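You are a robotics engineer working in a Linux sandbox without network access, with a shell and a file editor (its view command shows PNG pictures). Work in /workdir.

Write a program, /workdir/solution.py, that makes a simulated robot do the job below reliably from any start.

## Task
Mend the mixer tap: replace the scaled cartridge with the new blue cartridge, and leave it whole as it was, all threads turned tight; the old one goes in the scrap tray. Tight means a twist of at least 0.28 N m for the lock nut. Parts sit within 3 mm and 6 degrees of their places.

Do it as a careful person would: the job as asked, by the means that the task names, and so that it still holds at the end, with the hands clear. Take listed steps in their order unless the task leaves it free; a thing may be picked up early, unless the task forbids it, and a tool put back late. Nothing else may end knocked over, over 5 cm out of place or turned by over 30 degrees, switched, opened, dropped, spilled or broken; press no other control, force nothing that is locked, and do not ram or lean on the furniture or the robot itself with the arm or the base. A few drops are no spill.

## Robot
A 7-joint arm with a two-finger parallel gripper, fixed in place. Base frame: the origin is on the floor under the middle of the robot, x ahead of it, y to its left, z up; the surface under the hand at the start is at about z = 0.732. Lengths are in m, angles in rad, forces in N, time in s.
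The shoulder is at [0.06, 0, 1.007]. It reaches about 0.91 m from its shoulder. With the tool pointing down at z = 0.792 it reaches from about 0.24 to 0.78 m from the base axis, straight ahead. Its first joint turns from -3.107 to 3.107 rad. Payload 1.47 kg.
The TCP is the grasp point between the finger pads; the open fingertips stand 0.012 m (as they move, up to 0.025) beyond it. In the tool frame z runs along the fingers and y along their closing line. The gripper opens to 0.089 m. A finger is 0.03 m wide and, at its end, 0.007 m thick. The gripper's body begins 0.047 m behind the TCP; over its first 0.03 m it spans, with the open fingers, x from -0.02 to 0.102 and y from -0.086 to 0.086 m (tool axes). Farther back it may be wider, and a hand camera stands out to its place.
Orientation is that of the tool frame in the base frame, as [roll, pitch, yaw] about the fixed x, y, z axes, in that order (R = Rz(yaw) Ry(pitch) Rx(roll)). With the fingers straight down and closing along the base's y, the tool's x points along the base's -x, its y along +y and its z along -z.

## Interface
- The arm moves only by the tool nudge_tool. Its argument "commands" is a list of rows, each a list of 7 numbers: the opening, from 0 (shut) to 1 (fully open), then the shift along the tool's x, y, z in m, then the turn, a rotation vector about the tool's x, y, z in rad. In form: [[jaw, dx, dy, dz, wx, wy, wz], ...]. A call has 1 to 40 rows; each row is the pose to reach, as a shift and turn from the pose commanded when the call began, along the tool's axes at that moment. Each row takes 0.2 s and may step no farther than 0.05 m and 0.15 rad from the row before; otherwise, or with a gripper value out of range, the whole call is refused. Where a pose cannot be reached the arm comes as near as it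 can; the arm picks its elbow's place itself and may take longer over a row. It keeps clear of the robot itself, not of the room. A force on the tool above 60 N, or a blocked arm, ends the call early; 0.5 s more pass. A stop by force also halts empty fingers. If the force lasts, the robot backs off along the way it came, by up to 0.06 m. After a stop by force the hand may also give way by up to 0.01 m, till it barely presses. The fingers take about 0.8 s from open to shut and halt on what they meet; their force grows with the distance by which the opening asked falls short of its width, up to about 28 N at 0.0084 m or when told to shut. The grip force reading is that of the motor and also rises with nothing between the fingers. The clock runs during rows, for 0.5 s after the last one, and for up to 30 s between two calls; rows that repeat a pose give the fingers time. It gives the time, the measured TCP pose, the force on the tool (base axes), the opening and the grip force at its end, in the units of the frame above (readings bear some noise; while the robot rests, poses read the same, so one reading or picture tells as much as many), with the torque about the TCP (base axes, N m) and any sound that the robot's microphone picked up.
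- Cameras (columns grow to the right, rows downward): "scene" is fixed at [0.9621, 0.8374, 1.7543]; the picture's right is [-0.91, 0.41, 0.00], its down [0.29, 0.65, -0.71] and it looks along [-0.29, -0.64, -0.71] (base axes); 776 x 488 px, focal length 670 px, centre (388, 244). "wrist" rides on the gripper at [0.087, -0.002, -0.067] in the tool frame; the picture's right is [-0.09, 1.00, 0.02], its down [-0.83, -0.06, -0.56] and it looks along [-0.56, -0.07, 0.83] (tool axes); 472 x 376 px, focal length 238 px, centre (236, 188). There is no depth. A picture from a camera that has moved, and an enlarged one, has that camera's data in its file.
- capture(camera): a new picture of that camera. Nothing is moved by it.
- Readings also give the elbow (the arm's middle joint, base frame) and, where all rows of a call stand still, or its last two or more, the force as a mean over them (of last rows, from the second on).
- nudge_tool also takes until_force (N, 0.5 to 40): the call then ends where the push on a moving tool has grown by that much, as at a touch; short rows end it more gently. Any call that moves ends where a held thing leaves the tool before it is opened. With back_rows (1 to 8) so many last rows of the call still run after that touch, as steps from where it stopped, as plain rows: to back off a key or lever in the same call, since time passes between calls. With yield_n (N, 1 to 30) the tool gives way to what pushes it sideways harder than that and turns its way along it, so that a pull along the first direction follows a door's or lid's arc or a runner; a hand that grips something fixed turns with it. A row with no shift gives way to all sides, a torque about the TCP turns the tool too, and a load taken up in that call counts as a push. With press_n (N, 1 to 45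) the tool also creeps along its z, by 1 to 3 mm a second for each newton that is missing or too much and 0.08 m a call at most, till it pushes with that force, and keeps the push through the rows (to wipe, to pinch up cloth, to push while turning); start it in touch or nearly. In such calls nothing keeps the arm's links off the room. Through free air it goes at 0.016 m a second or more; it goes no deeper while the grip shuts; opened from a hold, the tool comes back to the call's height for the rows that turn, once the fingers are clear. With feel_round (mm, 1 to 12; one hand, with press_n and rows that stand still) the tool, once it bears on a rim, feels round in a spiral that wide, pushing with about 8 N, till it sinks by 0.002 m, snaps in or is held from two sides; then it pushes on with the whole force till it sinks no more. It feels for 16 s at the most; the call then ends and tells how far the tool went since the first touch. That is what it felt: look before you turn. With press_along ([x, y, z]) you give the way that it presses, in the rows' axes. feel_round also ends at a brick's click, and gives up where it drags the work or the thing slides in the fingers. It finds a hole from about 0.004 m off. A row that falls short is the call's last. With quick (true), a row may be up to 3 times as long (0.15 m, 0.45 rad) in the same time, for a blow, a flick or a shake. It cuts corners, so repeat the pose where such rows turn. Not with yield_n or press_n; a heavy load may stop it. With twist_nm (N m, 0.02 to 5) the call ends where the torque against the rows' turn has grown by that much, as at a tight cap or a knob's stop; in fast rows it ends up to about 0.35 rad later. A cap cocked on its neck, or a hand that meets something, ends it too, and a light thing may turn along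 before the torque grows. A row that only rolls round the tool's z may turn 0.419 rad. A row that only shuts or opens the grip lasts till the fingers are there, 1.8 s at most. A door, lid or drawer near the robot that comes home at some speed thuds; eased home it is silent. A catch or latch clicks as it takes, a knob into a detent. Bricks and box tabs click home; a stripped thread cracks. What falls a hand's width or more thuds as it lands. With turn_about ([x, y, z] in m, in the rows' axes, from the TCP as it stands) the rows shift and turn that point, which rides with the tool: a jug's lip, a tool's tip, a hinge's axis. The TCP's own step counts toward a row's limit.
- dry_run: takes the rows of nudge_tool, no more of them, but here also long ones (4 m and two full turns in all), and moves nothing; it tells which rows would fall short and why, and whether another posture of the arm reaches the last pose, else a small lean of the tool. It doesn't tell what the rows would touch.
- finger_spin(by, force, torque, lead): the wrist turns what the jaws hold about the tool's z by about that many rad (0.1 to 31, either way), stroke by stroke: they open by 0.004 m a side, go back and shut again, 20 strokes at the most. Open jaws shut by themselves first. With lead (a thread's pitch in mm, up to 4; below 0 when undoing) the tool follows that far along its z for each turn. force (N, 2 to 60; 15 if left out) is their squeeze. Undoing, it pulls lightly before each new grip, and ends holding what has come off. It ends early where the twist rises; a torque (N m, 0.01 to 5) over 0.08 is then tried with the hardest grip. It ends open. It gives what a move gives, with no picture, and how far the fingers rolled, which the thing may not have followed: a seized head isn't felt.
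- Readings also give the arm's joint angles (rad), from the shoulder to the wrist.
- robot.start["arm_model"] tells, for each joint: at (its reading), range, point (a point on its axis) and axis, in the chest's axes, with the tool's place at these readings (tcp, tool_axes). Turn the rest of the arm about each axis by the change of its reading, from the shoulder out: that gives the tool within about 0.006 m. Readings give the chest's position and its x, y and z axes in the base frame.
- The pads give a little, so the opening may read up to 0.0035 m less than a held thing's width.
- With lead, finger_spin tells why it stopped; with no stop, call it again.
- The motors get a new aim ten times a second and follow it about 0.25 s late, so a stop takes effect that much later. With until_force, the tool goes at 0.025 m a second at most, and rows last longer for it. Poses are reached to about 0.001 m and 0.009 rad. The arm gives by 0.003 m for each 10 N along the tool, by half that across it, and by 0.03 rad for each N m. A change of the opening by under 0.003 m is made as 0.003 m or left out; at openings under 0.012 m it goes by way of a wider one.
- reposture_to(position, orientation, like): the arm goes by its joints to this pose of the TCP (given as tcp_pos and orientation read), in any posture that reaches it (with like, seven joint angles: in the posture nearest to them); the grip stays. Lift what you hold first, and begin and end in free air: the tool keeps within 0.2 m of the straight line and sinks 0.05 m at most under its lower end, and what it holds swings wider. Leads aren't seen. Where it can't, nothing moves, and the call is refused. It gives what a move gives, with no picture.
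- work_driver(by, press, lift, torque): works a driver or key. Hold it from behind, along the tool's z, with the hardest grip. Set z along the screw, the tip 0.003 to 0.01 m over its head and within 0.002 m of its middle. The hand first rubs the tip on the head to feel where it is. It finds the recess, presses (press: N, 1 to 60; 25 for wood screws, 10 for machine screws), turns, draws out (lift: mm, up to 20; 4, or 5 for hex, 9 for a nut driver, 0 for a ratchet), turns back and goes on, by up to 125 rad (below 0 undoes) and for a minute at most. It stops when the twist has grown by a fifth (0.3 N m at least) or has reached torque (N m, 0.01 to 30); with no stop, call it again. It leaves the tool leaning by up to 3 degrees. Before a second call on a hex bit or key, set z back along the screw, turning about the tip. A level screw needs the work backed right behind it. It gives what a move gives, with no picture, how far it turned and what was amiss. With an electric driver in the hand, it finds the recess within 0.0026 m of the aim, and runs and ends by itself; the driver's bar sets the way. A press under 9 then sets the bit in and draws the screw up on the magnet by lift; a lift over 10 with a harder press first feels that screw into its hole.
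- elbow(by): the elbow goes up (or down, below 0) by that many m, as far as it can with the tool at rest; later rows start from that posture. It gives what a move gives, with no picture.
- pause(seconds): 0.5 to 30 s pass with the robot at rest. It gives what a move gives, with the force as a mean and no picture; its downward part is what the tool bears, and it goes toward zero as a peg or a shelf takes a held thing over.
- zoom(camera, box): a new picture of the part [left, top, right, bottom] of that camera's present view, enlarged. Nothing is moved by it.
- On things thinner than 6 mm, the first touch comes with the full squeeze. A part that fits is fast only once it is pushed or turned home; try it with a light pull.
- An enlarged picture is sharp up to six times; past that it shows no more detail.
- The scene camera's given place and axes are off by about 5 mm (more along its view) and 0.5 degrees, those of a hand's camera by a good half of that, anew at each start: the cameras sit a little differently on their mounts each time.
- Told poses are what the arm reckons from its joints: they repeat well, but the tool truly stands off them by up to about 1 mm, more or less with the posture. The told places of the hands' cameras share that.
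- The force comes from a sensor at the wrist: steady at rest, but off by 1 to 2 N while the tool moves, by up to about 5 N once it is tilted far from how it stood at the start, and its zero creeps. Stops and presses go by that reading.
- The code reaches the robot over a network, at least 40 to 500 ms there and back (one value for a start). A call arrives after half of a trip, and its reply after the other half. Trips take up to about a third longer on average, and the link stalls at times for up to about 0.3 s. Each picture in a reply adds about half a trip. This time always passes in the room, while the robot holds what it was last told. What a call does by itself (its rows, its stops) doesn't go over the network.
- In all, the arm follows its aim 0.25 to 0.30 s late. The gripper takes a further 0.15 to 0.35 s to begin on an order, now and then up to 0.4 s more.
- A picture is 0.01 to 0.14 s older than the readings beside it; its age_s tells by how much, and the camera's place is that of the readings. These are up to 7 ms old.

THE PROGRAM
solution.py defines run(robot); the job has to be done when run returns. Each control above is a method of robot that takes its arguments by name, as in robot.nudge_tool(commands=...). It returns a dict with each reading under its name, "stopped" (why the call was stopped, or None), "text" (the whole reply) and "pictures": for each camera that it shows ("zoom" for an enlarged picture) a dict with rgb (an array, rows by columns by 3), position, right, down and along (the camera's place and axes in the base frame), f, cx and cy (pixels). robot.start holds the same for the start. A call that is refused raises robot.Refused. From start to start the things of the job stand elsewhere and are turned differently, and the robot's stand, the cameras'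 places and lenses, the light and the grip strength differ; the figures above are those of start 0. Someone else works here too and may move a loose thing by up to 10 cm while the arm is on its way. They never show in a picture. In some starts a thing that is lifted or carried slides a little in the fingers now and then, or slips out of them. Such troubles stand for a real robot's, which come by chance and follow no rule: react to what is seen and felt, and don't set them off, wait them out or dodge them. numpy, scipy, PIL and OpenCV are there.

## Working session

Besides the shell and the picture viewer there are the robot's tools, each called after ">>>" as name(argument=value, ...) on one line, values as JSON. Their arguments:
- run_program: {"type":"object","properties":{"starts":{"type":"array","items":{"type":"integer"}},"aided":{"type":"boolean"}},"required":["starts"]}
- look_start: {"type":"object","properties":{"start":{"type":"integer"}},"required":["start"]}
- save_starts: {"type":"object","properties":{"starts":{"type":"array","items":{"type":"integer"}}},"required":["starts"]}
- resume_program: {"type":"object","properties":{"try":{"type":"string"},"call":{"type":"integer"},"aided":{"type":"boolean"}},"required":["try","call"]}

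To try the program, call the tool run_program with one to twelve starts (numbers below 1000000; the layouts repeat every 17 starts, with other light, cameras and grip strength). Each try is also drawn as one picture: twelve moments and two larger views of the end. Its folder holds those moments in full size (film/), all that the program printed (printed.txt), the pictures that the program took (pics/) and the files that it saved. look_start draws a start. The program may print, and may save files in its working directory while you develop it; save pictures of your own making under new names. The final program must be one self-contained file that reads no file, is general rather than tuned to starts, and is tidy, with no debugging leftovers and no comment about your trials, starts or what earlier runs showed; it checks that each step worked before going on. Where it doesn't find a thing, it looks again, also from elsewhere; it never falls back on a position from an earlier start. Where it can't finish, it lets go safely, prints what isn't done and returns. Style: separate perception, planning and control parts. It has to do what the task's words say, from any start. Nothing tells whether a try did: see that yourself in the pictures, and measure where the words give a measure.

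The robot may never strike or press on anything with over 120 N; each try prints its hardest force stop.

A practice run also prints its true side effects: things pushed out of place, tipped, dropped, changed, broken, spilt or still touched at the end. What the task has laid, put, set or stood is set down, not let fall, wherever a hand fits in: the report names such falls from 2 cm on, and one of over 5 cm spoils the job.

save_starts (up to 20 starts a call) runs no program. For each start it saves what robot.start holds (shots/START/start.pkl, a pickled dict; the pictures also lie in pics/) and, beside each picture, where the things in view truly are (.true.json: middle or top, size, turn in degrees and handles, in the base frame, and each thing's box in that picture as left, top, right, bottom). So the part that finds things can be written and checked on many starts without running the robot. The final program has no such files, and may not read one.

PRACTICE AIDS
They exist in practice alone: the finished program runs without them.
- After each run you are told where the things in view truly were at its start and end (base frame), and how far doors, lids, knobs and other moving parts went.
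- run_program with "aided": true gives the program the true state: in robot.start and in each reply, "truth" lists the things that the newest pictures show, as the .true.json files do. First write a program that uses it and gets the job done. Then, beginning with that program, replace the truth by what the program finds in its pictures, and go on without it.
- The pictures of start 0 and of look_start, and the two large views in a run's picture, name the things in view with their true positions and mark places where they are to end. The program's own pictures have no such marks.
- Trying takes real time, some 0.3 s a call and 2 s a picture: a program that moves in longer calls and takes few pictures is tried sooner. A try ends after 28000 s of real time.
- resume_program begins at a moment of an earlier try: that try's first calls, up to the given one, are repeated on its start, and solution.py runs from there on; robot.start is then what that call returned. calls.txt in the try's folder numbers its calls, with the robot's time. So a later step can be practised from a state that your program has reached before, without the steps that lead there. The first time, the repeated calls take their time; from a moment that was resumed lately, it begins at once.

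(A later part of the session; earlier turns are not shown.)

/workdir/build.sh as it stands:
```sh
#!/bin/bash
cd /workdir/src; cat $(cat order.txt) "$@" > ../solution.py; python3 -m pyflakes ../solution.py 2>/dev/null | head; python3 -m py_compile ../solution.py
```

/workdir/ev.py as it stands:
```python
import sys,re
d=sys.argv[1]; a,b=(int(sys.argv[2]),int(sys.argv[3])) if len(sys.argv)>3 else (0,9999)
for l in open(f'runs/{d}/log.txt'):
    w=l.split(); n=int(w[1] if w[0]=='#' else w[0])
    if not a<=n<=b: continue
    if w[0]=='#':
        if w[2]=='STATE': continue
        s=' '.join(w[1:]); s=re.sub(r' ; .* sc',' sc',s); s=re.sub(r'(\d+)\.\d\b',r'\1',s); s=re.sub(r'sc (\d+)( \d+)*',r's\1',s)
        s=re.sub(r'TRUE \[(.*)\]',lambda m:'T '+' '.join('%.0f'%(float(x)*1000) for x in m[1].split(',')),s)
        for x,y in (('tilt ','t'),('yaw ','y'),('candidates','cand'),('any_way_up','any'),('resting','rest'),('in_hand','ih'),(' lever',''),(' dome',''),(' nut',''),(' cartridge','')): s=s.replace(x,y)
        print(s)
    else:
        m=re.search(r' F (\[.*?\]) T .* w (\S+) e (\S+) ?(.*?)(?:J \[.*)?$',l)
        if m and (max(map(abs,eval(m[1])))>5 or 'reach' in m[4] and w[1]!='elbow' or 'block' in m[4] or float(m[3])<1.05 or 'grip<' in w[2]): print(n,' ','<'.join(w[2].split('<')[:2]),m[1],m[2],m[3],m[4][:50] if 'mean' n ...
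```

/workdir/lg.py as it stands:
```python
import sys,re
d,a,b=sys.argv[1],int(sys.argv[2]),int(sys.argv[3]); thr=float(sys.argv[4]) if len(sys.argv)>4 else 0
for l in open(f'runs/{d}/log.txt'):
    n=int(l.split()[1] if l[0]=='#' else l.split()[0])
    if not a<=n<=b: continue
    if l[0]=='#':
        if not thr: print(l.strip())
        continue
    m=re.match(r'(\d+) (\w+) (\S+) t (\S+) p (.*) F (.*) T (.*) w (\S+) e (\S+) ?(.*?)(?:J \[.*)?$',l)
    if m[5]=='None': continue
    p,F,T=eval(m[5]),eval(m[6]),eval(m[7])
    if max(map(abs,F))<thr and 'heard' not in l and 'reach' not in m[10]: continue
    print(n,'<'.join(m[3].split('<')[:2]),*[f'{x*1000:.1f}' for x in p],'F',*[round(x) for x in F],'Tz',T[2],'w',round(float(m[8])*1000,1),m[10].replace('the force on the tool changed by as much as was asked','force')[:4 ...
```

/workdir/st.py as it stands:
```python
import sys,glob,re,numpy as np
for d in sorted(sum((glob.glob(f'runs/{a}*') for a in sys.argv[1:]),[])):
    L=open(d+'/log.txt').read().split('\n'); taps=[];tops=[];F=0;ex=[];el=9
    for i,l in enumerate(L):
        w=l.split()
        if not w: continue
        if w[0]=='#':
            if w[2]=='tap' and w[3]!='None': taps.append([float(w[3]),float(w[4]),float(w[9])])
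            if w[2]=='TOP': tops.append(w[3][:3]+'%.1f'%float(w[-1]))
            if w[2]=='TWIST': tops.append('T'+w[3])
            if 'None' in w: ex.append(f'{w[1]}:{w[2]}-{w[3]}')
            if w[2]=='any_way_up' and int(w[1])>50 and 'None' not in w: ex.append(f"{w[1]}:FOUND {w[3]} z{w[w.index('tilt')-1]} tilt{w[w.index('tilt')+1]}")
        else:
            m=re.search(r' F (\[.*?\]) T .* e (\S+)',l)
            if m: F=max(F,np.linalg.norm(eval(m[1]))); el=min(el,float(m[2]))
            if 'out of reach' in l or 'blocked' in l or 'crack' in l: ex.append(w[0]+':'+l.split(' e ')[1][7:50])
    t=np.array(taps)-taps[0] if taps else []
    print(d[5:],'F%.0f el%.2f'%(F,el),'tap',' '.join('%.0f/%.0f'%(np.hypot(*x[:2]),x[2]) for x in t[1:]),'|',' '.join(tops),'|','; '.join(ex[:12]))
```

>>> resume_program(try="048_start333", call=395, aided=true)

```text
start 333: the program ran to its end; ended at 1063 s after 90 calls; force stops 0; side effects: tap body is still touched; picture: runs/051_start333/film.png
truly, at the start (base frame, m): blue cartridge middle [0.342, 0.667, 0.778], turned 169.0 degrees; cover dome middle [0.456, 0.48, 0.863], turned -153.0 degrees; tap lever middle [0.44, 0.511, 0.888], turned -153.0 degrees; scrap tray top [0.542, 0.291, 0.741], turned -32.0 degrees; face cloth middle [0.665, -0.012, 0.746], its own corners [[0.62, -0.047, 0.731], [0.578, 0.05, 0.746], [0.609, 0.099, 0.757], [0.689, -0.139, 0.731]], 29% lying open
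truly, at the end (base frame, m): blue cartridge middle [0.44, 0.594, 0.77], turned -92.0 degrees; lock nut middle [0.286, 0.578, 0.747], turned -32.0 degrees; cover dome middle [0.591, 0.184, 0.753], turned 154.0 degrees; tap lever middle [0.607, 0.408, 0.75], turned 40.0 degrees; scaled cartridge middle [0.542, 0.292, 0.782], turned 125.0 degrees; scrap tray top [0.542, 0.292, 0.741], turned -32.0 degrees; mixer tap middle [0.442, 0.509, 0.795], turned -153.0 degrees; green work board middle [0.457, 0.51, 0.732], turned 126.0 degrees; mixer tap leaflet middle [0.228, 0.353, 0.86], turned 124.0 degrees; scrap tray middle [0.542, 0.292, 0.748], turned -32.0 degrees
412 mishap: the fingers did not get round the new cartridge 
420 mishap: the fingers did not get round the new cartridge 
431 mishap: the fingers did not get round the new cartridge 
440 mishap: the fingers did not get round the new cartridge 
451 mishap: the fingers did not get round the new cartridge 
463 mishap: the fingers did not get round the new cartridge 
474 mishap: the fingers did not get round the new cartridge 

    if 'prelude' in globals(): prelude(job,spy)
                               ~~~~~~~^^^^^^^^^
  File "solution.py", line 2118, in prelude
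    f.transfer(part,lambda:(f.hold_well(0.14),f.park()))
    ~~~~~~~~~~^^^^^^^^^^^^^^^^^^^^^^^^^^^^^^^^^^^^^^^^^^
  File "solution.py", line 2048, in w
    r=f(self,*a,**k); after(self,r,b,*a); return r
  File "solution.py", line 1565, in transfer
    self.take(part)
    ~~~~~~~~~^^^^^^
  File "solution.py", line 1602, in take
    self.reach_for(part)
    ~~~~~~~~~~~~~~^^^^^^
  File "solution.py", line 1647, in reach_for
    raise Mishap(f"the fingers did not get round the {part.name}")
<run_path>.Mishap: the fingers did not get round the new cartridge
```

```bash
cd /workdir && for d in 049_start334 050_start337 051_start333; do echo == $d; python3 ev.py $d | cut -c1-130 | grep -v "slide<\|screw<\| tap \|set_opening"; done
```

```text
== 049_start334
106 cand 719 -29 745 t9 y-1 s71 T 722 -30 749 t180
110 any 720 -30 760 t179 y0 s54 T 722 -30 749 t180
110 approach [0. 0. 0.]
113 rest 722 -30 760 t179 y0 s68 T 722 -30 749 t180
116 rest 722 -30 759 t179 y0 s74 T 722 -30 749 t180
118 rest 722 -30 759 t179 y0 s70 T 722 -30 749 t180
124 ih 0 0 6 t0 y-2 s61 T 722 -30 919 t179
124 spot [256. 20. 0.] r 0.5481 [-112. 178.]
127 ih 0 0 6 t0 y-2 s62 T 562 221 919 t179
131 ih 0 0 6 t0 y-2 s62 T 562 220 775 t179
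135 rest 559 220 759 t179 y-86 s75 T 560 221 749 t180
135 approach [-90. 55. 0.]
141 rest 560 220 759 t179 y-86 s59 T 560 221 749 t180
144 rest 559 220 760 t179 y-86 s62 T 560 221 749 t180
146 rest 559 220 760 t179 y-86 s67 T 560 221 749 t180
152 ih -2 0 10 t56 y33 s55 T 559 221 931 t180
152 spot [280. 18. 0.] r 0.5582 [68. 90.]
158 ih -2 0 10 t55 y32 s56 T 561 244 941 t92
162 ih -1 0 9 t54 y30 s55 T 561 244 789 t90
166 rest 561 254 763 t89 y1 s71 T 561 244 763 t90
166 approach [-114. -40. 0.]
175 rest 560 254 763 t90 y4 s68 T 561 244 763 t90
178 rest 560 253 762 t89 y2 s87 T 561 244 763 t90
180 rest 560 253 762 t90 y5 s75 T 561 244 763 t90
186 ih -15 0 28 t129 y-26 s73 T 562 243 944 t90
186 spot [255. 8. 0.] r 0.5591 [-112. 0.]
192 ih -15 0 28 t130 y-27 s71 T 574 220 934 t0
196 ih -15 0 28 t129 y-27 s68 T 575 220 774 t0
200 rest 573 220 739 t1 y-70 s70 T 574 221 749 t0
200 approach [0. 0. 0.]
206 rest 573 220 739 t1 y-70 s66 T 574 221 749 t0
209 rest 574 220 739 t0 y-70 s78 T 574 221 749 t0
211 rest 574 220 738 t0 y-70 s81 T 574 221 749 t0
216 ih -0 0 26 t179 y94 s72 T 573 221 920 t0
216 spot [ 25. -112. 0.] r 0.658 [0. 0.]
219 ih -0 0 26 t179 y94 s71 T 718 4 920 t0
223 ih -0 0 26 t179 y94 s66 T 718 5 775 t0
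227 rest 717 4 738 t0 y-94 s77 T 718 4 749 t0
== 050_start337
189 cand 228 435 751 t179 y-4 s60
193 any 227 434 745 t176 y-3 s53
193 approach [-15. -40. 0.]
198 rest None s13
201 rest 225 433 745 t179 y-4 s60
203 rest 225 433 745 t179 y-1 s42
209 ih 0 -0 13 t39 y64 s64 T 227 433 941 t180
209 spot [363. 74. -10.] r 0.5843 [68. 90.]
216 ih 1 0 12 t39 y63 s67 T 81 584 955 t90
219 MISHAP a part slipped out of the fingers
227 cand 108 571 723 t4 y18 s61 T 108 572 736 t0
231 any 106 571 725 t0 y16 s61 T 108 572 736 t0
231 approach [0. 0. 0.]
234 rest 106 571 725 t0 y16 s70 T 108 572 736 t0
237 rest 106 572 726 t0 y15 s85 T 108 572 736 t0
239 rest 107 572 725 t0 y15 s84 T 108 572 736 t0
245 ih 0 0 33 t179 y69 s78 T 108 572 930 t0
245 spot [189. 39. 0.] r 0.5566 [-22. 0.]
247 ih 0 0 33 t179 y69 s78 T 248 524 930 t0
251 ih 0 0 33 t179 y69 s82 T 248 524 773 t1
255 rest 248 524 736 t0 y-21 s84 T 248 524 746 t0
== 051_start333
400 cand new 459 576 803 t138 y105 s62 T 440 594 770 t138
404 any new 459 576 801 t137 y105 s61 T 440 594 770 t138
404 approach new [-97. 15. -9.]
409 rest new 459 576 800 t137 y105 s69 T 440 594 770 t138
412 rest new 459 576 800 t137 y105 s72 T 440 594 770 t138
412 MISHAP the fingers did not get round the new
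414 approach new [-97. 15. -9.]
417 rest new 459 576 800 t137 y105 s68 T 440 594 770 t138
420 rest new 459 576 800 t137 y105 s72 T 440 594 770 t138
420 MISHAP the fingers did not get round the new
422 approach new [83. 10. 10.]
426 rest new 459 576 800 t137 y105 s56 T 440 594 770 t138
429 rest new 459 577 800 t137 y104 s62 T 440 594 770 t138
431 rest new 459 577 800 t137 y104 s61 T 440 594 770 t138
431 MISHAP the fingers did not get round the new
433 approach new [-96. 15. -9.]
437 rest new 459 576 800 t137 y105 s70 T 440 594 770 t138
440 rest new 460 576 800 t137 y105 s72 T 440 594 770 t138
440 MISHAP the fingers did not get round the new
442 approach new [83. 10. 10.]
446 rest new 459 576 800 t137 y105 s57 T 440 594 770 t138
449 rest new 459 577 800 t137 y104 s63 T 440 594 770 t138
451 rest new 459 577 800 t137 y104 s62 T 440 594 770 t138
451 MISHAP the fingers did not get round the new
453 approach new [84. 35. 0.]
458 rest new 460 576 800 t137 y104 s65 T 440 594 770 t138
461 rest new 459 577 800 t137 y104 s68 T 440 594 770 t138
463 rest new 459 577 800 t137 y104 s67 T 440 594 770 t138
463 MISHAP the fingers did not get round the new
465 approach new [-97. 15. -9.]
471 rest new 459 576 800 t137 y104 s69 T 440 594 770 t138
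474 rest new 460 576 800 t137 y105 s72 T 440 594 770 t138
474 MISHAP the fingers did not get round the new
476 approach new [83. 10. 10.]
480 rest new 459 576 800 t137 y105 s60 T 440 594 770 t138
483 rest new 459 577 800 t137 y104 s61 T 440 594 770 t138
485 rest new 459 577 800 t137 y104 s63 T 440 594 770 t138
```

```bash
cd /workdir && ./build.sh x_dev.py
```

```text
(no output)
```

>>> run_program(starts=[341,343,344,345,346,347,348,349,350,351,352,353], aided=true)

```text
start 341: the program ran to its end; ended at 850 s after 558 calls; force stops 0; side effects: none; picture: runs/052_start341/film.png
truly, at the start (base frame, m): blue cartridge middle [0.234, 0.689, 0.78], turned -26.0 degrees; cover dome middle [0.372, 0.545, 0.861], turned -129.0 degrees; tap lever middle [0.346, 0.565, 0.885], turned -129.0 degrees; scrap tray top [0.476, 0.398, 0.745], turned 138.0 degrees; mixer tap leaflet middle [0.219, 0.372, 0.863], turned 143.0 degrees
truly, at the end (base frame, m): cover dome middle [0.376, 0.549, 0.861], turned -43.0 degrees; tap lever middle [0.35, 0.569, 0.885], turned -128.0 degrees; scaled cartridge middle [0.476, 0.399, 0.784], turned 134.0 degrees; mixer tap leaflet middle [0.219, 0.372, 0.863], turned 143.0 degrees; scrap tray middle [0.477, 0.399, 0.752], turned 138.0 degrees; mixer tap middle [0.352, 0.567, 0.796], turned -127.0 degrees; green work board middle [0.359, 0.593, 0.736], turned 143.0 degrees
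409 mishap: the dome is not where it was 
The tap is mended.

start 343: the program ran to its end; ended at 283 s after 153 calls; force stops 0; side effects: none; picture: runs/052_start343/film.png
truly, at the start (base frame, m): blue cartridge middle [0.601, 0.42, 0.78], turned 77.0 degrees; cover dome middle [0.592, 0.123, 0.868], turned 175.0 degrees; tap lever middle [0.595, 0.158, 0.894], turned 175.0 degrees; scrap tray top [0.625, -0.054, 0.741], turned -34.0 degrees; mixer tap leaflet middle [0.366, 0.104, 0.86], turned 102.0 degrees
truly, at the end (base frame, m): blue cartridge middle [0.601, 0.42, 0.78], turned 77.0 degrees; cover dome middle [0.592, 0.123, 0.868], turned 175.0 degrees; tap lever middle [0.697, 0.219, 0.749], turned -18.0 degrees; scaled cartridge middle [0.592, 0.123, 0.854], turned 175.0 degrees; scrap tray top [0.625, -0.054, 0.741], turned -34.0 degrees; mixer tap middle [0.595, 0.156, 0.797], turned 175.0 degrees; green work board middle [0.627, 0.166, 0.732], turned 103.0 degrees; scrap tray middle [0.625, -0.054, 0.748], turned -34.0 degrees; mixer tap leaflet middle [0.366, 0.104, 0.86], turned 102.0 degrees
66 mishap: a part slipped out of the fingers lever
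84 mishap: the fingers did not get round the lever 
96 mishap: the fingers did not get round the lever 
106 mishap: the fingers did not get round the lever 
118 mishap: the fingers did not get round the lever 
130 mishap: the fingers did not get round the lever 
142 mishap: the fingers did not get round the lever 
Stopped: the fingers did not get round the lever. Not done: take off the lever; take off the dome; unscrew the lock nut; put the old cartridge in the tray; insert the new cartridge; screw the lock nut tight; push on the dome; push on the lever.

start 344: the program ran to its end; ended at 751 s after 512 calls; force stops 0; side effects: none; picture: runs/052_start344/film.png
truly, at the start (base frame, m): blue cartridge middle [0.291, 0.612, 0.785], turned 106.0 degrees; cover dome middle [0.446, 0.447, 0.864], turned -147.0 degrees; tap lever middle [0.429, 0.473, 0.887], turned -147.0 degrees; scrap tray top [0.545, 0.249, 0.751], turned -84.0 degrees; mixer tap leaflet middle [0.206, 0.385, 0.87], turned 124.0 degrees; mixer tap middle [0.43, 0.472, 0.8], turned -147.0 degrees; green work board middle [0.472, 0.467, 0.742], turned 124.0 degrees; scrap tray middle [0.545, 0.249, 0.757], turned -84.0 degrees
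truly, at the end (base frame, m): cover dome middle [0.455, 0.452, 0.864], turned -138.0 degrees; tap lever middle [0.436, 0.478, 0.887], turned -144.0 degrees; scaled cartridge middle [0.545, 0.25, 0.789], turned 124.0 degrees; scrap tray top [0.545, 0.25, 0.751], turned -84.0 degrees; scrap tray middle [0.545, 0.25, 0.757], turned -84.0 degrees; mixer tap middle [0.437, 0.476, 0.8], turned -144.0 degrees; mixer tap leaflet middle [0.206, 0.385, 0.87], turned 124.0 degrees; green work board middle [0.472, 0.467, 0.742], turned 124.0 degrees
The tap is mended.

start 345: the program ran to its end; ended at 822 s after 500 calls; force stops 0; side effects: none; picture: runs/052_start345/film.png
truly, at the start (base frame, m): blue cartridge middle [0.448, 0.564, 0.786], turned 48.0 degrees; cover dome middle [0.622, 0.349, 0.873], turned -167.0 degrees; tap lever middle [0.614, 0.382, 0.899], turned -167.0 degrees; scrap tray top [0.67, 0.197, 0.748], turned -58.0 degrees; mixer tap leaflet middle [0.403, 0.239, 0.866], turned 122.0 degrees
truly, at the end (base frame, m): cover dome middle [0.624, 0.349, 0.873], turned -166.0 degrees; tap lever middle [0.616, 0.383, 0.899], turned -167.0 degrees; scaled cartridge middle [0.671, 0.196, 0.79], turned 107.0 degrees; scrap tray top [0.671, 0.197, 0.748], turned -58.0 degrees; mixer tap leaflet middle [0.403, 0.239, 0.866], turned 122.0 degrees; scrap tray middle [0.671, 0.197, 0.755], turned -58.0 degrees; mixer tap middle [0.616, 0.38, 0.803], turned -166.0 degrees; green work board middle [0.617, 0.399, 0.739], turned 123.0 degrees
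The tap is mended.

start 346: the program ran to its end; ended at 863 s after 534 calls; force stops 0; side effects: none; picture: runs/052_start346/film.png
truly, at the start (base frame, m): blue cartridge middle [0.235, 0.718, 0.783], turned 178.0 degrees; cover dome middle [0.366, 0.542, 0.865], turned -131.0 degrees; tap lever middle [0.341, 0.564, 0.889], turned -131.0 degrees; scrap tray top [0.515, 0.435, 0.747], turned -110.0 degrees; mixer tap leaflet middle [0.29, 0.307, 0.866], turned 146.0 degrees; mixer tap middle [0.343, 0.562, 0.799], turned -131.0 degrees; green work board middle [0.38, 0.581, 0.739], turned 146.0 degrees
truly, at the end (base frame, m): cover dome middle [0.366, 0.543, 0.865], turned -58.0 degrees; tap lever middle [0.341, 0.565, 0.889], turned -130.0 degrees; scaled cartridge middle [0.516, 0.435, 0.787], turned 134.0 degrees; scrap tray top [0.515, 0.435, 0.747], turned -110.0 degrees; mixer tap leaflet middle [0.29, 0.307, 0.866], turned 146.0 degrees; scrap tray middle [0.515, 0.435, 0.754], turned -110.0 degrees; mixer tap middle [0.343, 0.563, 0.799], turned -131.0 degrees; green work board middle [0.381, 0.581, 0.739], turned 146.0 degrees
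480 mishap: the lever is not where it was 
The tap is mended.

start 347: the program ran to its end; ended at 753 s after 499 calls; force stops 0; side effects: none; picture: runs/052_start347/film.png
truly, at the start (base frame, m): blue cartridge middle [0.044, 0.658, 0.79], turned -124.0 degrees; cover dome middle [0.34, 0.57, 0.874], turned -128.0 degrees; tap lever middle [0.314, 0.591, 0.899], turned -128.0 degrees; scrap tray top [0.441, 0.428, 0.752], turned 29.0 degrees; mixer tap leaflet middle [0.164, 0.379, 0.871], turned 146.0 degrees; mixer tap middle [0.316, 0.59, 0.806], turned -128.0 degrees
truly, at the end (base frame, m): cover dome middle [0.342, 0.571, 0.874], turned -136.0 degrees; tap lever middle [0.315, 0.593, 0.899], turned -128.0 degrees; scaled cartridge middle [0.441, 0.427, 0.793], turned 138.0 degrees; scrap tray top [0.441, 0.428, 0.752], turned 29.0 degrees; scrap tray middle [0.441, 0.428, 0.759], turned 29.0 degrees; mixer tap leaflet middle [0.164, 0.379, 0.871], turned 146.0 degrees; mixer tap middle [0.317, 0.591, 0.806], turned -128.0 degrees; green work board middle [0.317, 0.613, 0.744], turned 147.0 degrees
The tap is mended.

start 348: the program ran to its end; ended at 832 s after 493 calls; force stops 0; side effects: none; picture: runs/052_start348/film.png
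truly, at the start (base frame, m): blue cartridge middle [0.442, 0.524, 0.788], turned 47.0 degrees; cover dome middle [0.521, 0.357, 0.871], turned -134.0 degrees; tap lever middle [0.497, 0.38, 0.896], turned -134.0 degrees; scrap tray top [0.619, 0.142, 0.751], turned -33.0 degrees; mixer tap leaflet middle [0.281, 0.274, 0.869], turned 123.0 degrees
truly, at the end (base frame, m): cover dome middle [0.522, 0.357, 0.871], turned -134.0 degrees; tap lever middle [0.498, 0.38, 0.896], turned -134.0 degrees; scaled cartridge middle [0.618, 0.142, 0.791], turned 105.0 degrees; scrap tray top [0.619, 0.142, 0.751], turned -33.0 degrees; scrap tray middle [0.619, 0.142, 0.758], turned -33.0 degrees; mixer tap middle [0.499, 0.378, 0.804], turned -134.0 degrees; mixer tap leaflet middle [0.281, 0.274, 0.869], turned 123.0 degrees; green work board middle [0.542, 0.382, 0.742], turned 123.0 degrees
The tap is mended.

start 349: the program ran to its end; ended at 896 s after 581 calls; force stops 0; side effects: none; picture: runs/052_start349/film.png
truly, at the start (base frame, m): blue cartridge middle [0.237, 0.704, 0.782], turned 172.0 degrees; cover dome middle [0.424, 0.499, 0.864], turned -148.0 degrees; tap lever middle [0.406, 0.527, 0.889], turned -148.0 degrees; scrap tray top [0.527, 0.37, 0.746], turned 100.0 degrees; mixer tap leaflet middle [0.243, 0.327, 0.865], turned 139.0 degrees; scrap tray middle [0.527, 0.37, 0.752], turned 100.0 degrees; face cloth middle [0.708, 0.071, 0.751], its own corners [[0.67, 0.028, 0.735], [0.611, 0.116, 0.751], [0.633, 0.169, 0.761], [0.754, -0.05, 0.735]], 29% lying open
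truly, at the end (base frame, m): cover dome middle [0.426, 0.5, 0.864], turned -148.0 degrees; tap lever middle [0.409, 0.529, 0.889], turned -148.0 degrees; scaled cartridge middle [0.527, 0.37, 0.786], turned 129.0 degrees; scrap tray top [0.527, 0.37, 0.746], turned 100.0 degrees; scrap tray middle [0.527, 0.37, 0.752], turned 100.0 degrees; mixer tap leaflet middle [0.243, 0.327, 0.865], turned 139.0 degrees; mixer tap middle [0.41, 0.526, 0.798], turned -148.0 degrees; green work board middle [0.41, 0.547, 0.737], turned 137.0 degrees
The tap is mended.

start 350: the program ran to its end; ended at 803 s after 477 calls; force stops 0; side effects: none; picture: runs/052_start350/film.png
truly, at the start (base frame, m): blue cartridge middle [0.342, 0.667, 0.778], turned 169.0 degrees; cover dome middle [0.456, 0.48, 0.863], turned -153.0 degrees; tap lever middle [0.44, 0.51, 0.888], turned -153.0 degrees; scrap tray top [0.542, 0.291, 0.741], turned -32.0 degrees; mixer tap leaflet middle [0.229, 0.354, 0.86], turned 124.0 degrees
truly, at the end (base frame, m): cover dome middle [0.456, 0.48, 0.863], turned -154.0 degrees; tap lever middle [0.441, 0.511, 0.888], turned -153.0 degrees; scaled cartridge middle [0.541, 0.291, 0.782], turned 122.0 degrees; scrap tray top [0.542, 0.291, 0.741], turned -32.0 degrees; scrap tray middle [0.542, 0.291, 0.748], turned -32.0 degrees; mixer tap leaflet middle [0.229, 0.354, 0.86], turned 124.0 degrees; mixer tap middle [0.442, 0.509, 0.795], turned -153.0 degrees; green work board middle [0.457, 0.509, 0.732], turned 126.0 degrees
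The tap is mended.

start 351: the program ran to its end; ended at 1025 s after 594 calls; force stops 0; side effects: none; picture: runs/052_start351/film.png
truly, at the start (base frame, m): blue cartridge middle [0.655, 0.139, 0.778], turned 59.0 degrees; cover dome middle [0.609, -0.033, 0.86], turned -174.0 degrees; tap lever middle [0.606, 0.0, 0.884], turned -174.0 degrees; scrap tray top [0.593, -0.213, 0.743], turned -27.0 degrees; mixer tap leaflet middle [0.37, -0.069, 0.861], turned 87.0 degrees; scrap tray middle [0.593, -0.213, 0.75], turned -27.0 degrees; mixer tap middle [0.606, -0.003, 0.794], turned -174.0 degrees; green work board middle [0.646, -0.018, 0.734], turned 89.0 degrees
truly, at the end (base frame, m): cover dome middle [0.609, -0.034, 0.86], turned -139.0 degrees; tap lever middle [0.606, -0.002, 0.884], turned -175.0 degrees; scaled cartridge middle [0.592, -0.213, 0.782], turned 64.0 degrees; scrap tray top [0.593, -0.213, 0.743], turned -27.0 degrees; mixer tap leaflet middle [0.37, -0.069, 0.861], turned 87.0 degrees; scrap tray middle [0.593, -0.213, 0.75], turned -27.0 degrees; mixer tap middle [0.606, -0.004, 0.794], turned -175.0 degrees; green work board middle [0.647, -0.018, 0.734], turned 89.0 degrees
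103 mishap: a part slipped out of the fingers dome
211 mishap: a part slipped out of the fingers nut
The tap is mended.

start 352: the program ran to its end; ended at 890 s after 599 calls; force stops 0; side effects: none; picture: runs/052_start352/film.png
truly, at the start (base frame, m): blue cartridge middle [0.046, 0.688, 0.791], turned 46.0 degrees; cover dome middle [0.274, 0.573, 0.878], turned -121.0 degrees; tap lever middle [0.244, 0.591, 0.904], turned -121.0 degrees; scrap tray top [0.459, 0.425, 0.753], turned 70.0 degrees; mixer tap leaflet middle [0.13, 0.393, 0.872], turned 145.0 degrees; scrap tray middle [0.459, 0.425, 0.76], turned 70.0 degrees; mixer tap middle [0.247, 0.59, 0.808], turned -121.0 degrees; green work board middle [0.288, 0.604, 0.744], turned 147.0 degrees
truly, at the end (base frame, m): cover dome middle [0.274, 0.573, 0.878], turned 45.0 degrees; tap lever middle [0.244, 0.591, 0.904], turned -121.0 degrees; scaled cartridge middle [0.459, 0.425, 0.795], turned 137.0 degrees; scrap tray top [0.459, 0.425, 0.753], turned 70.0 degrees; scrap tray middle [0.459, 0.425, 0.76], turned 70.0 degrees; mixer tap leaflet middle [0.13, 0.393, 0.872], turned 145.0 degrees; mixer tap middle [0.246, 0.59, 0.808], turned -121.0 degrees; green work board middle [0.288, 0.604, 0.744], turned 147.0 degrees; face cloth middle [0.665, 0.189, 0.757], its own corners [[0.636, 0.14, 0.742], [0.562, 0.216, 0.758], [0.575, 0.273, 0.768], [0.733, 0.078, 0.742]], 29% lying open
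396 mishap: the dome is not where it was 
414 mishap: the fingers did not get round the dome 
424 mishap: the fingers did not get round the dome 
434 mishap: the fingers did not get round the dome 
522 mishap: a part slipped out of the fingers lever
The tap is mended.

start 353: the program ran to its end; ended at 783 s after 522 calls; force stops 0; side effects: none; picture: runs/052_start353/film.png
truly, at the start (base frame, m): blue cartridge middle [0.145, 0.644, 0.771], turned -44.0 degrees; cover dome middle [0.44, 0.545, 0.857], turned -137.0 degrees; tap lever middle [0.417, 0.57, 0.883], turned -137.0 degrees; scrap tray top [0.576, 0.423, 0.733], turned -99.0 degrees; mixer tap leaflet middle [0.328, 0.328, 0.853], turned 145.0 degrees
truly, at the end (base frame, m): cover dome middle [0.444, 0.547, 0.857], turned -132.0 degrees; tap lever middle [0.418, 0.57, 0.883], turned -131.0 degrees; scaled cartridge middle [0.574, 0.423, 0.775], turned 130.0 degrees; scrap tray top [0.576, 0.423, 0.733], turned -99.0 degrees; mixer tap leaflet middle [0.328, 0.328, 0.853], turned 145.0 degrees; scrap tray middle [0.576, 0.423, 0.74], turned -99.0 degrees; mixer tap middle [0.421, 0.57, 0.788], turned -136.0 degrees; green work board middle [0.435, 0.598, 0.725], turned 145.0 degrees
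The tap is mended.
```

```bash
cd /workdir && python3 st.py 052 | sed 's/1[0-9]:o*ut of reach[^;]*//'
```

```text
052_start341 F35 el1.11 tap 0/0 1/0 0/0 1/0 5/1 5/2 6/2 5/2 6/1 5/1 6/1 | new5.8 new1.5 new1.7 new0.3 T0.51 nut0.4 dom-0.2 lev1.1 lev0.0 | ; 317:stopped in row 1: the arm was blocked; the ; 409:resting-dome; 419:FOUND dome z738.6 tilt4.6
052_start343 F4 el1.09 tap 0/0 |  | ; 64:in_hand-lever; 76:FOUND lever z762.4 tilt178.2; 79:out of reach, approached as far as the arm ; 88:ut of reach, approached as far as the arm c; 101:out of reach, approached as far as the arm ; 110:ut of reach, approached as far as the arm c; 123:ut of reach, approached as far as the arm c; 134:ut of reach, approached as far as the arm c; 147:out of reach, approached as far as the arm 
052_start344 F29 el1.16 tap 0/0 0/-0 0/-0 0/-0 9/4 10/4 10/4 9/3 10/3 10/3 10/3 | new4.9 new-0.1 T0.51 nut0.3 dom-0.4 lev1.1 lev-0.1 | 
052_start345 F23 el1.13 tap 0/0 0/0 1/0 0/0 1/0 1/0 2/0 2/0 1/0 1/0 1/0 | new3.7 new0.2 T0.54 nut0.7 dom-0.0 lev0.0 | 
052_start346 F36 el1.14 tap 0/-0 0/0 1/0 1/0 0/0 1/1 1/0 0/0 1/0 1/0 1/0 | new6.1 new0.0 T0.57 nut0.3 dom1.0 dom-0.6 lev0.1 | ; 379:resting-dome; 387:FOUND dome z741.0 tilt21.3; 467:heard: snap | stopped in row 1: the arm was; 480:resting-lever; 489:FOUND lever z742.7 tilt1.2
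052_start347 F30 el1.13 tap 0/-0 0/-0 0/0 0/0 1/1 2/0 2/0 2/0 1/0 2/0 2/0 | new3.1 new-0.1 T0.57 nut0.6 dom0.9 dom-0.3 lev0.2 | 
052_start348 F54 el1.13 tap 0/0 0/0 1/-0 1/-0 0/-0 0/0 0/-0 0/-0 0/0 1/0 0/-0 | new4.7 new-0.1 T0.51 nut0.4 dom0.7 dom-0.5 lev-0.1 | 
052_start349 F55 el1.12 tap 0/-0 0/0 0/-0 0/-0 2/-0 3/0 3/-0 3/-0 3/-0 3/-0 3/-0 | new7.0 new6.9 new7.1 new0.2 T0.11 nut0.3 dom0.6 dom-0.4 lev-0.2 | 12:t of reach, approached as far as the arm ca
052_start350 F36 el1.12 tap 0/-0 0/-0 1/0 1/0 0/1 0/0 0/0 0/0 0/-0 1/-0 0/-0 | new5.1 new0.1 T0.49 nut0.5 dom0.8 dom-0.2 lev0.1 | 
052_start351 F54 el1.12 tap 0/-0 0/-0 0/0 0/-0 2/-1 0/-1 1/-1 1/-1 1/-1 1/-1 1/-1 | new6.0 new5.4 new5.4 new-0.1 T0.6 nut0.4 dom-0.2 lev-0.1 | ; 113:FOUND dome z739.0 tilt0.5; 221:FOUND nut z857.2 tilt21.4
052_start352 F53 el1.12 tap 0/0 1/-0 0/0 0/-0 0/0 1/0 0/-0 1/-0 1/-0 0/-0 0/-0 | new6.6 new-0.5 T0.57 nut0.5 dom-0.4 lev1.2 lev0.0 | ; 396:resting-dome; 406:FOUND dome z745.7 tilt3.6; 532:FOUND lever z747.2 tilt0.3
052_start353 F22 el1.14 tap 0/0 0/0 0/0 0/0 3/1 4/1 4/1 4/1 4/1 4/1 4/1 | new6.0 new-0.1 T0.64 nut0.6 dom-0.3 lev0.1 | ; 49:ut of reach, approached as far as the arm c; 93:FOUND new z727.4 tilt0.4
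```

```bash
cd /workdir && python3 ev.py 052_start343 58 153 | cut -c1-130 | grep -v "slide<\|screw<\| tap \|set_opening" | head -40; python3 lg.py 052_start343 76 97 | cut -c1-150 | grep -v '^#'; echo; grep "tighten_nut\|screw<screw_on" runs/052_start349/log.txt | sed 's/ t .* F / F /; s/ J .*//' | cut -c1-140
```

```text
64 ih None s26 T 616 213 838 t32
64 spot [162. 79. 0.] r 0.5522 [90. 0.]
66 MISHAP a part slipped out of the fingers
72 cand 685 185 752 t175 y-9 s63 T 697 219 749 t179
76 any 686 184 762 t178 y72 s59 T 697 219 749 t179
76 approach [56. 60. 0.]
81 rest 685 184 762 t178 y72 s61 T 697 219 749 t179
84 rest 685 185 760 t177 y72 s73 T 697 219 749 t179
84 MISHAP the fingers did not get round the
86 approach [56. 0. 0.]
91 rest 686 184 760 t177 y72 s59 T 697 219 749 t179
94 rest 686 184 760 t179 y72 s66 T 697 219 749 t179
96 rest 685 184 760 t179 y72 s66 T 697 219 749 t179
96 MISHAP the fingers did not get round the
98 approach [56. 55. 0.]
103 rest 685 184 760 t179 y72 s75 T 697 219 749 t179
106 rest 686 184 760 t174 y71 s69 T 697 219 749 t179
106 MISHAP the fingers did not get round the
108 approach [55. 25. 0.]
113 rest 685 184 760 t174 y71 s55 T 697 219 749 t179
116 rest 686 183 759 t176 y71 s60 T 697 219 749 t179
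118 rest 686 184 759 t176 y71 s59 T 697 219 749 t179
118 MISHAP the fingers did not get round the
120 approach [84. 60. 0.]
125 rest 685 184 759 t176 y71 s68 T 697 219 749 t179
128 rest 685 184 760 t176 y71 s70 T 697 219 749 t179
130 rest 685 185 760 t175 y71 s67 T 697 219 749 t179
130 MISHAP the fingers did not get round the
132 approach [55. 0. 0.]
137 rest 686 184 760 t175 y71 s49 T 697 219 749 t179
140 rest 686 184 760 t176 y72 s55 T 697 219 749 t179
142 rest 686 184 760 t179 y72 s65 T 697 219 749 t179
142 MISHAP the fingers did not get round the
144 approach [56. 55. 0.]
149 rest 685 184 760 t179 y72 s75 T 697 219 749 t179
152 rest 685 185 760 t176 y72 s70 T 697 219 749 t179
77 sweep<travel 684.1 177.3 945.0 F 0 1 0 Tz -0.01 w 88.8  
78 sweep<travel 683.7 177.6 944.3 F 0 2 0 Tz -0.1 w 88.8  
79 raise_elbow<travel 684.0 177.0 944.6 F 0 2 1 Tz -0.11 w 88.8 out of reach, approached as far as the a
80 set_opening<reach_for 683.5 177.2 944.6 F 0 2 1 Tz -0.09 w 64.0  
82 descend<reach_for 683.5 177.2 944.6 F 0 2 1 Tz -0.08 w 64.0  
83 feel<descend 684.2 177.5 852.5 F 2 2 1 Tz -0.04 w 64.0 stopped in row 22: force; the commanded 
85 back_out<transfer 684.4 176.7 862.6 F 0 2 1 Tz -0.08 w 64.0  
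86 rise<back_out 683.6 177.4 944.5 F 0 2 0 Tz -0.11 w 64.0  
87 sweep<straighten 684.0 176.6 944.7 F 0 1 1 Tz 0.0 w 64.0  
88 raise_elbow<straighten 683.8 176.7 944.5 F 0 1 0 Tz -0.01 w 64.0 out of reach, approached as far as the a
89 sweep<travel 686.0 185.1 944.8 F 0 0 0 Tz -0.01 w 64.0  
90 set_opening<reach_for 685.9 185.1 944.9 F 0 0 0 Tz -0.01 w 64.0  
92 descend<reach_for 686.0 185.1 944.8 F 0 0 0 Tz -0.01 w 64.0  
93 feel<descend 685.6 185.0 796.5 F 0 0 1 Tz 0.0 w 64.0  
95 feel<reach_for 686.4 185.5 781.7 F 0 0 1 Tz 0.02 w 64.0 stopped in row 7: force; the commanded p
97 back_out<transfer 685.8 185.7 791.8 F 0 0 0 Tz -0.01 w 64.0  

371 nudge screw<screw_on_nut<transfer F [-0.8, -1.2, 3.7] T [-0.09, 0.03, 0.0] w 0.0381 e 1.21 
372 nudge screw<screw_on_nut<transfer F [-1.6, -2.8, 4.2] T [-0.13, 0.09, 0.03] w 0.0375 e 1.177 
383 nudge screw<screw_on_nut<transfer F [2.6, -1.4, 3.0] T [-0.03, 0.05, 0.03] w 0.0375 e 1.2091 
384 nudge screw<screw_on_nut<transfer F [-1.1, -3.8, 4.0] T [0.05, 0.0, 0.03] w 0.0375 e 1.1762 
392 nudge screw<screw_on_nut<transfer F [-0.7, -3.0, 0.8] T [0.01, 0.02, 0.03] w 0.0375 e 1.2079 
393 nudge screw<screw_on_nut<transfer F [-0.6, -0.9, 0.9] T [-0.01, -0.03, 0.07] w 0.0375 e 1.1762 
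401 nudge screw<screw_on_nut<transfer F [0.2, 0.5, 0.4] T [-0.05, 0.07, -0.33] w 0.0375 e 1.2158 stopped in row 25: the torque grew by the a
402 nudge slide<tighten_nut<screw_on_nut<transfer F [-1.2, -1.8, 6.3] T [-0.15, 0.21, -0.28] w 0.0375 e 1.2158 
403 nudge slide<tighten_nut<screw_on_nut<transfer F [-0.1, -0.6, 7.9] T [-0.15, 0.22, -0.19] w 0.0375 e 1.2161 
404 nudge slide<tighten_nut<screw_on_nut<transfer F [-1.2, -1.9, 10.7] T [-0.16, 0.24, -0.18] w 0.0375 e 1.2161 
405 nudge screw<tighten_nut<screw_on_nut<transfer F [-1.8, -3.2, 11.7] T [-0.09, 0.08, 0.31] w 0.0375 e 1.2161 
406 nudge screw<tighten_nut<screw_on_nut<transfer F [-0.5, -2.6, 9.6] T [-0.1, 0.08, 0.46] w 0.0381 e 1.217 
407 nudge screw<tighten_nut<screw_on_nut<transfer F [-1.4, -2.9, 10.2] T [-0.08, -0.01, 0.42] w 0.0381 e 1.2171 
408 nudge screw<tighten_nut<screw_on_nut<transfer F [-0.9, -1.7, 9.1] T [-0.07, 0.09, 0.48] w 0.0384 e 1.216 
409 nudge screw<tighten_nut<screw_on_nut<transfer F [1.9, 0.0, 6.7] T [-0.03, 0.11, 0.39] w 0.0384 e 1.2162 
410 nudge screw<tighten_nut<screw_on_nut<transfer F [0.0, -1.1, 7.7] T [-0.06, -0.01, 0.38] w 0.0387 e 1.2149 
411 nudge screw<tighten_nut<screw_on_nut<transfer F [1.9, -0.5, 7.7] T [-0.04, 0.01, 0.35] w 0.0387 e 1.214 
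412 nudge screw<tighten_nut<screw_on_nut<transfer F [1.8, -0.6, 6.6] T [-0.04, 0.03, 0.32] w 0.0387 e 1.2149 
413 nudge screw<tighten_nut<screw_on_nut<transfer F [2.4, 0.4, 5.8] T [-0.03, 0.12, 0.3] w 0.0387 e 1.2151 
414 nudge screw<tighten_nut<screw_on_nut<transfer F [1.8, -0.3, 5.9] T [0.02, 0.03, 0.27] w 0.0387 e 1.2151 
415 nudge screw<tighten_nut<screw_on_nut<transfer F [1.9, 0.1, 5.3] T [0.03, 0.07, 0.18] w 0.0387 e 1.2138 
416 nudge screw<tighten_nut<screw_on_nut<transfer F [2.7, 0.9, 4.3] T [0.04, 0.08, 0.16] w 0.0387 e 1.2141 
417 nudge screw<tighten_nut<screw_on_nut<transfer F [1.2, -1.0, 5.4] T [-0.05, 0.13, 0.1] w 0.0387 e 1.2141 
418 nudge screw<tighten_nut<screw_on_nut<transfer F [0.7, -0.6, 5.2] T [0.0, -0.03, 0.09] w 0.0384 e 1.2129 
419 nudge set_opening<release<regrip_nut<tighten_nut F [0.2, -0.1, 0.6] T [0.01, 0.03, 0.0] w 0.0567 e 1.2129 
420 nudge regrip_nut<tighten_nut<screw_on_nut<transfer F [0.3, -0.1, 0.7] T [-0.01, 0.04, 0.0] w 0.0567 e 1.216 
421 nudge screw<regrip_nut<tighten_nut<screw_on_nut F [0.1, 0.0, 0.1] T [-0.02, 0.02, -0.01] w 0.0567 e 1.2149 
422 nudge close_in<regrip_nut<tighten_nut<screw_on_nut F [0.3, -0.2, 0.5] T [0.02, 0.03, 0.0] w 0.0567 e 1.2149 
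423 nudge close_in<regrip_nut<tighten_nut<screw_on_nut F [0.4, -0.1, 0.6] T [-0.01, 0.05, 0.0] w 0.0567 e 1.214 
424 nudge set_opening<grip<regrip_nut<tighten_nut F [0.3, 0.2, 0.5] T [-0.01, 0.08, -0.04] w 0.0381 e 1.213 
425 nudge slide<tighten_nut<screw_on_nut<transfer F [-1.5, -2.0, 6.4] T [-0.14, 0.08, 0.04] w 0.0381 e 1.213 
426 nudge slide<tighten_nut<screw_on_nut<transfer F [-0.3, -0.5, 8.0] T [-0.1, 0.08, 0.12] w 0.0381 e 1.214 
427 nudge slide<tighten_nut<screw_on_nut<transfer F [-1.3, -1.9, 10.9] T [-0.14, 0.06, 0.11] w 0.0381 e 1.214 
428 nudge screw<tighten_nut<screw_on_nut<transfer F [0.8, -1.1, 10.1] T [-0.02, 0.02, 0.45] w 0.0384 e 1.2131 
429 nudge screw<tighten_nut<screw_on_nut<transfer F [-0.2, -2.2, 9.9] T [-0.03, 0.08, 0.36] w 0.0384 e 1.214 
430 nudge screw<tighten_nut<screw_on_nut<transfer F [1.0, -0.5, 8.3] T [-0.01, 0.03, 0.36] w 0.0387 e 1.2131 
431 nudge screw<tighten_nut<screw_on_nut<transfer F [1.3, -0.6, 7.9] T [0.01, 0.02, 0.25] w 0.0387 e 1.2129 
432 nudge screw<tighten_nut<screw_on_nut<transfer F [1.8, -0.3, 7.9] T [0.02, 0.09, 0.21] w 0.0387 e 1.2129 
433 nudge screw<tighten_nut<screw_on_nut<transfer F [1.3, 0.1, 7.6] T [-0.04, 0.0, 0.25] w 0.0387 e 1.2122 
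434 nudge screw<tighten_nut<screw_on_nut<transfer F [1.4, 0.3, 6.8] T [0.0, -0.03, 0.2] w 0.0387 e 1.212 
435 nudge screw<tighten_nut<screw_on_nut<transfer F [1.4, -0.8, 7.1] T [-0.03, 0.02, 0.17] w 0.0387 e 1.2111 
436 nudge screw<tighten_nut<screw_on_nut<transfer F [1.2, -1.4, 7.2] T [-0.01, 0.01, 0.15] w 0.0387 e 1.2111 
437 nudge screw<tighten_nut<screw_on_nut<transfer F [1.8, -0.6, 5.7] T [-0.1, -0.04, 0.12] w 0.0387 e 1.2109 
438 nudge screw<tighten_nut<screw_on_nut<transfer F [1.6, -1.0, 6.2] T [-0.01, 0.05, 0.09] w 0.0384 e 1.2101 
439 nudge screw<tighten_nut<screw_on_nut<transfer F [1.6, -0.8, 5.3] T [-0.05, 0.07, 0.05] w 0.0381 e 1.2102 
440 nudge screw<tighten_nut<screw_on_nut<transfer F [1.7, -0.1, 5.7] T [-0.17, -0.1, 0.14] w 0.0381 e 1.2091 
441 nudge screw<tighten_nut<screw_on_nut<transfer F [2.3, -0.5, 5.0] T [0.12, 0.02, 0.47] w 0.0375 e 1.2091 
442 nudge set_opening<release<regrip_nut<tighten_nut F [0.3, -0.1, 0.7] T [0.01, 0.04, 0.0] w 0.0573 e 1.2091 
443 nudge regrip_nut<tighten_nut<screw_on_nut<transfer F [0.3, -0.1, 0.1] T [0.0, 0.03, -0.01] w 0.0573 e 1.2099 
444 nudge screw<regrip_nut<tighten_nut<screw_on_nut F [0.6, 0.0, 0.8] T [-0.01, 0.08, -0.01] w 0.0573 e 1.216 
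445 nudge close_in<regrip_nut<tighten_nut<screw_on_nut F [0.1, -0.4, 0.2] T [0.04, 0.0, -0.01] w 0.0573 e 1.2151 
446 nudge close_in<regrip_nut<tighten_nut<screw_on_nut F [0.1, 0.1, 0.3] T [-0.03, 0.01, 0.0] w 0.0573 e 1.2139 
447 nudge set_opening<grip<regrip_nut<tighten_nut F [0.5, 0.1, 0.5] T [-0.07, 0.05, -0.06] w 0.0384 e 1.2139 
448 nudge slide<tighten_nut<screw_on_nut<transfer F [-1.5, -2.1, 6.5] T [-0.12, 0.06, -0.02] w 0.0384 e 1.2139 
449 nudge slide<tighten_nut<screw_on_nut<transfer F [-0.1, -0.2, 8.4] T [-0.07, 0.12, -0.05] w 0.0384 e 1.2151 
450 nudge slide<tighten_nut<screw_on_nut<transfer F [-0.8, -0.9, 9.9] T [-0.08, 0.08, -0.04] w 0.0384 e 1.2151 
451 nudge screw<tighten_nut<screw_on_nut<transfer F [0.0, -0.1, 9.0] T [0.0, 0.08, -0.03] w 0.0384 e 1.2141 
452 nudge screw<tighten_nut<screw_on_nut<transfer F [1.7, 1.3, 8.2] T [-0.03, 0.09, -0.03] w 0.0381 e 1.215 
453 nudge screw<tighten_nut<screw_on_nut<transfer F [0.9, -1.0, 8.7] T [-0.01, 0.0, 0.11] w 0.0381 e 1.2141 
454 nudge screw<tighten_nut<screw_on_nut<transfer F [0.6, -1.5, 8.3] T [-0.02, 0.05, 0.41] w 0.0375 e 1.215 
455 nudge screw<tighten_nut<screw_on_nut<transfer F [2.0, 0.2, 7.2] T [-0.01, 0.05, 0.46] w 0.0381 e 1.2129 
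456 nudge screw<tighten_nut<screw_on_nut<transfer F [1.4, -0.4, 7.4] T [0.0, 0.01, 0.46] w 0.0384 e 1.214 
457 nudge screw<tighten_nut<screw_on_nut<transfer F [1.6, -0.2, 7.3] T [0.03, 0.06, 0.41] w 0.0384 e 1.213 
458 nudge screw<tighten_nut<screw_on_nut<transfer F [1.8, 0.3, 6.8] T [0.02, 0.03, 0.36] w 0.0387 e 1.212 
459 nudge screw<tighten_nut<screw_on_nut<transfer F [2.1, 0.5, 6.0] T [0.06, 0.14, 0.18] w 0.0387 e 1.2129 
460 nudge screw<tighten_nut<screw_on_nut<transfer F [1.2, -1.1, 7.1] T [-0.01, -0.03, 0.23] w 0.0387 e 1.213 
461 nudge screw<tighten_nut<screw_on_nut<transfer F [1.8, -1.5, 5.7] T [0.04, 0.06, 0.26] w 0.0387 e 1.2128 
462 nudge screw<tighten_nut<screw_on_nut<transfer F [0.8, -1.7, 6.2] T [0.01, 0.0, 0.22] w 0.0387 e 1.2122 
463 nudge screw<tighten_nut<screw_on_nut<transfer F [1.6, -0.6, 5.8] T [-0.06, -0.06, 0.17] w 0.0387 e 1.2122 
464 nudge screw<tighten_nut<screw_on_nut<transfer F [2.0, -0.4, 4.9] T [0.08, 0.11, 0.11] w 0.0387 e 1.2111 
```

```bash
cd /workdir && grep "^# .* tap \|lever" runs/052_start353/log.txt | cut -c1-120; python3 ev.py 052_start352 392 450 | cut -c1-130 | grep -v "slide<\|screw<\| tap \|set_opening";  python3 ev.py 052_start346 374 430 | cut -c1-130 | grep -v "slide<\|screw<\| tap \|set_opening"
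```

```text
# 83 tap  440.0 545.0 729.5 tilt 0.0 yaw 133.2 sc 52 64 
# 95 tap  440.1 544.8 729.5 tilt 0.0 yaw 133.7 sc 54 63 
# 103 in_hand lever -0.7 -0.1 27.3 tilt 179.7 yaw 0.4 sc 69 TRUE [0.417, 0.571, 0.89] tilt 0
# 111 in_hand lever -0.7 -0.1 27.3 tilt 179.7 yaw 0.2 sc 68 TRUE [0.417, 0.571, 0.921] tilt 0
# 111 spot lever [191.  88.   0.] r 0.6491 [45.  0.]
# 113 in_hand lever -0.7 -0.1 27.2 tilt 179.8 yaw 0.2 sc 64 TRUE [0.228, 0.653, 0.922] tilt 0
# 117 in_hand lever -0.8 -0.1 27.3 tilt 179.8 yaw 0.2 sc 68 TRUE [0.229, 0.653, 0.768] tilt 0
# 121 resting lever 244.9 622.0 728.8 tilt 0.4 yaw 118.1 sc 76 TRUE [0.229, 0.653, 0.742] tilt 0
# 124 tap  439.9 545.3 729.5 tilt 0.0 yaw 133.6 sc 52 66 
# 154 tap  439.9 545.3 729.5 tilt 0.0 yaw 133.3 sc 59 65 
# 223 tap  440.1 545.1 729.5 tilt 0.0 yaw 133.4 sc 57 63 
# 303 tap  443.0 546.4 729.5 tilt 0.0 yaw 134.6 sc 51 67 
# 367 tap  443.5 546.8 729.5 tilt 0.0 yaw 134.3 sc 56 65 
# 435 tap  443.4 547.2 729.5 tilt 0.0 yaw 134.2 sc 57 61 
# 451 tap  443.3 547.1 729.5 tilt 0.0 yaw 134.2 sc 59 62 
# 475 tap  443.2 547.0 729.5 tilt 0.0 yaw 134.5 sc 51 64 
# 475 approach lever [45.  0.  0.]
# 478 resting lever 244.7 622.1 728.8 tilt 0.4 yaw 118.4 sc 77 TRUE [0.229, 0.653, 0.742] tilt 0
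# 481 resting lever 245.2 622.3 728.7 tilt 0.2 yaw 118.3 sc 74 TRUE [0.229, 0.653, 0.742] tilt 0
# 483 resting lever 245.3 622.1 728.6 tilt 0.3 yaw 118.2 sc 76 TRUE [0.229, 0.653, 0.742] tilt 0
# 489 in_hand lever 0.2 0.0 28.6 tilt 179.3 yaw -0.7 sc 63 TRUE [0.229, 0.653, 0.922] tilt 0
# 491 tap  443.2 547.2 729.5 tilt 0.0 yaw 134.5 sc 44 35 
# 493 in_hand lever 0.4 -0.1 28.4 tilt 179.5 yaw 0.0 sc 70 TRUE [0.419, 0.572, 0.921] tilt 1
# 497 in_hand lever 0.4 -0.1 28.4 tilt 179.5 yaw -0.2 sc 69 TRUE [0.419, 0.572, 0.905] tilt 1
# 498 CONTACT lever [0.3261 0.3905 0.6923] 0.5234
# 506 in_hand lever 0.2 -0.1 28.3 tilt 179.6 yaw -3.9 sc 72 TRUE [0.418, 0.57, 0.883] tilt 0
# 515 TOP lever 0.1
# 518 tap  443.3 547.0 729.5 tilt 0.0 yaw 134.3 sc 53 67 
393 rest 350 473 749 t0 y171 s77 T 351 474 760 t0
396 rest None s4 T 366 542 760 t0
396 MISHAP the is not where it was
402 cand 364 541 746 t3 y3 s65 T 366 542 760 t0
406 any 366 542 745 t3 y3 s57 T 366 542 760 t0
406 approach [-15. 0. 0.]
409 rest 364 541 745 t3 y3 s50 T 366 542 760 t0
412 rest 366 541 749 t0 y3 s76 T 366 542 760 t0
414 rest 366 541 749 t0 y3 s77 T 366 542 760 t0
414 MISHAP the fingers did not get round the
416 approach [-45. 0. 0.]
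419 rest 366 541 749 t0 y3 s74 T 366 542 760 t0
422 rest 366 541 749 t0 y3 s75 T 366 542 760 t0
424 rest 366 541 749 t0 y3 s75 T 366 542 760 t0
424 MISHAP the fingers did not get round the
426 approach [30. 5. 0.]
429 rest 365 542 749 t0 y3 s72 T 366 542 760 t0
432 rest 365 541 749 t0 y3 s81 T 366 542 760 t0
434 rest 365 541 749 t0 y3 s81 T 366 542 760 t0
434 MISHAP the fingers did not get round the
436 approach [-60. -20. 0.]
439 rest 366 541 749 t0 y3 s76 T 366 542 760 t0
442 rest 366 541 749 t0 y3 s69 T 366 542 760 t0
444 rest 366 541 749 t0 y3 s78 T 366 542 760 t0
450 ih 6 0 30 t159 y-3 s70 T 366 541 949 t0
450 spot [199. 13. 0.] r 0.667 [90. 0.]
375 ih 2 0 26 t160 y-0 s68 T 195 537 780 t1
379 rest None s24 T 190 532 752 t22
383 cand 195 532 735 t27 y-3 s43 T 190 532 752 t22
387 any 192 534 741 t21 y0 s57 T 190 532 752 t22
387 approach [-17. 0. 0.]
390 rest 191 534 741 t21 y0 s54 T 190 532 752 t22
393 rest 192 535 743 t22 y0 s80 T 190 532 752 t22
395 rest 192 535 743 t22 y0 s72 T 190 532 752 t22
400 ih 5 0 30 t157 y58 s70 T 191 532 933 t22
400 spot [114. 75. 0.] r 0.5865 [90. 0.]
402 ih 6 -0 29 t157 y58 s70 T 230 562 934 t1
406 ih 5 0 29 t157 y58 s65 T 230 561 781 t1
410 rest 230 560 743 t0 y106 s73 T 231 561 754 t0
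410 approach [90. 0. 0.]
414 rest 230 560 743 t0 y106 s79 T 231 561 754 t0
417 rest 230 560 743 t0 y106 s72 T 231 561 754 t0
419 rest 230 560 743 t0 y106 s71 T 231 561 754 t0
425 ih 0 -0 26 t179 y56 s68 T 231 560 925 t0
430 ih 0 -0 26 t179 y56 s73 T 367 542 924 t0
```

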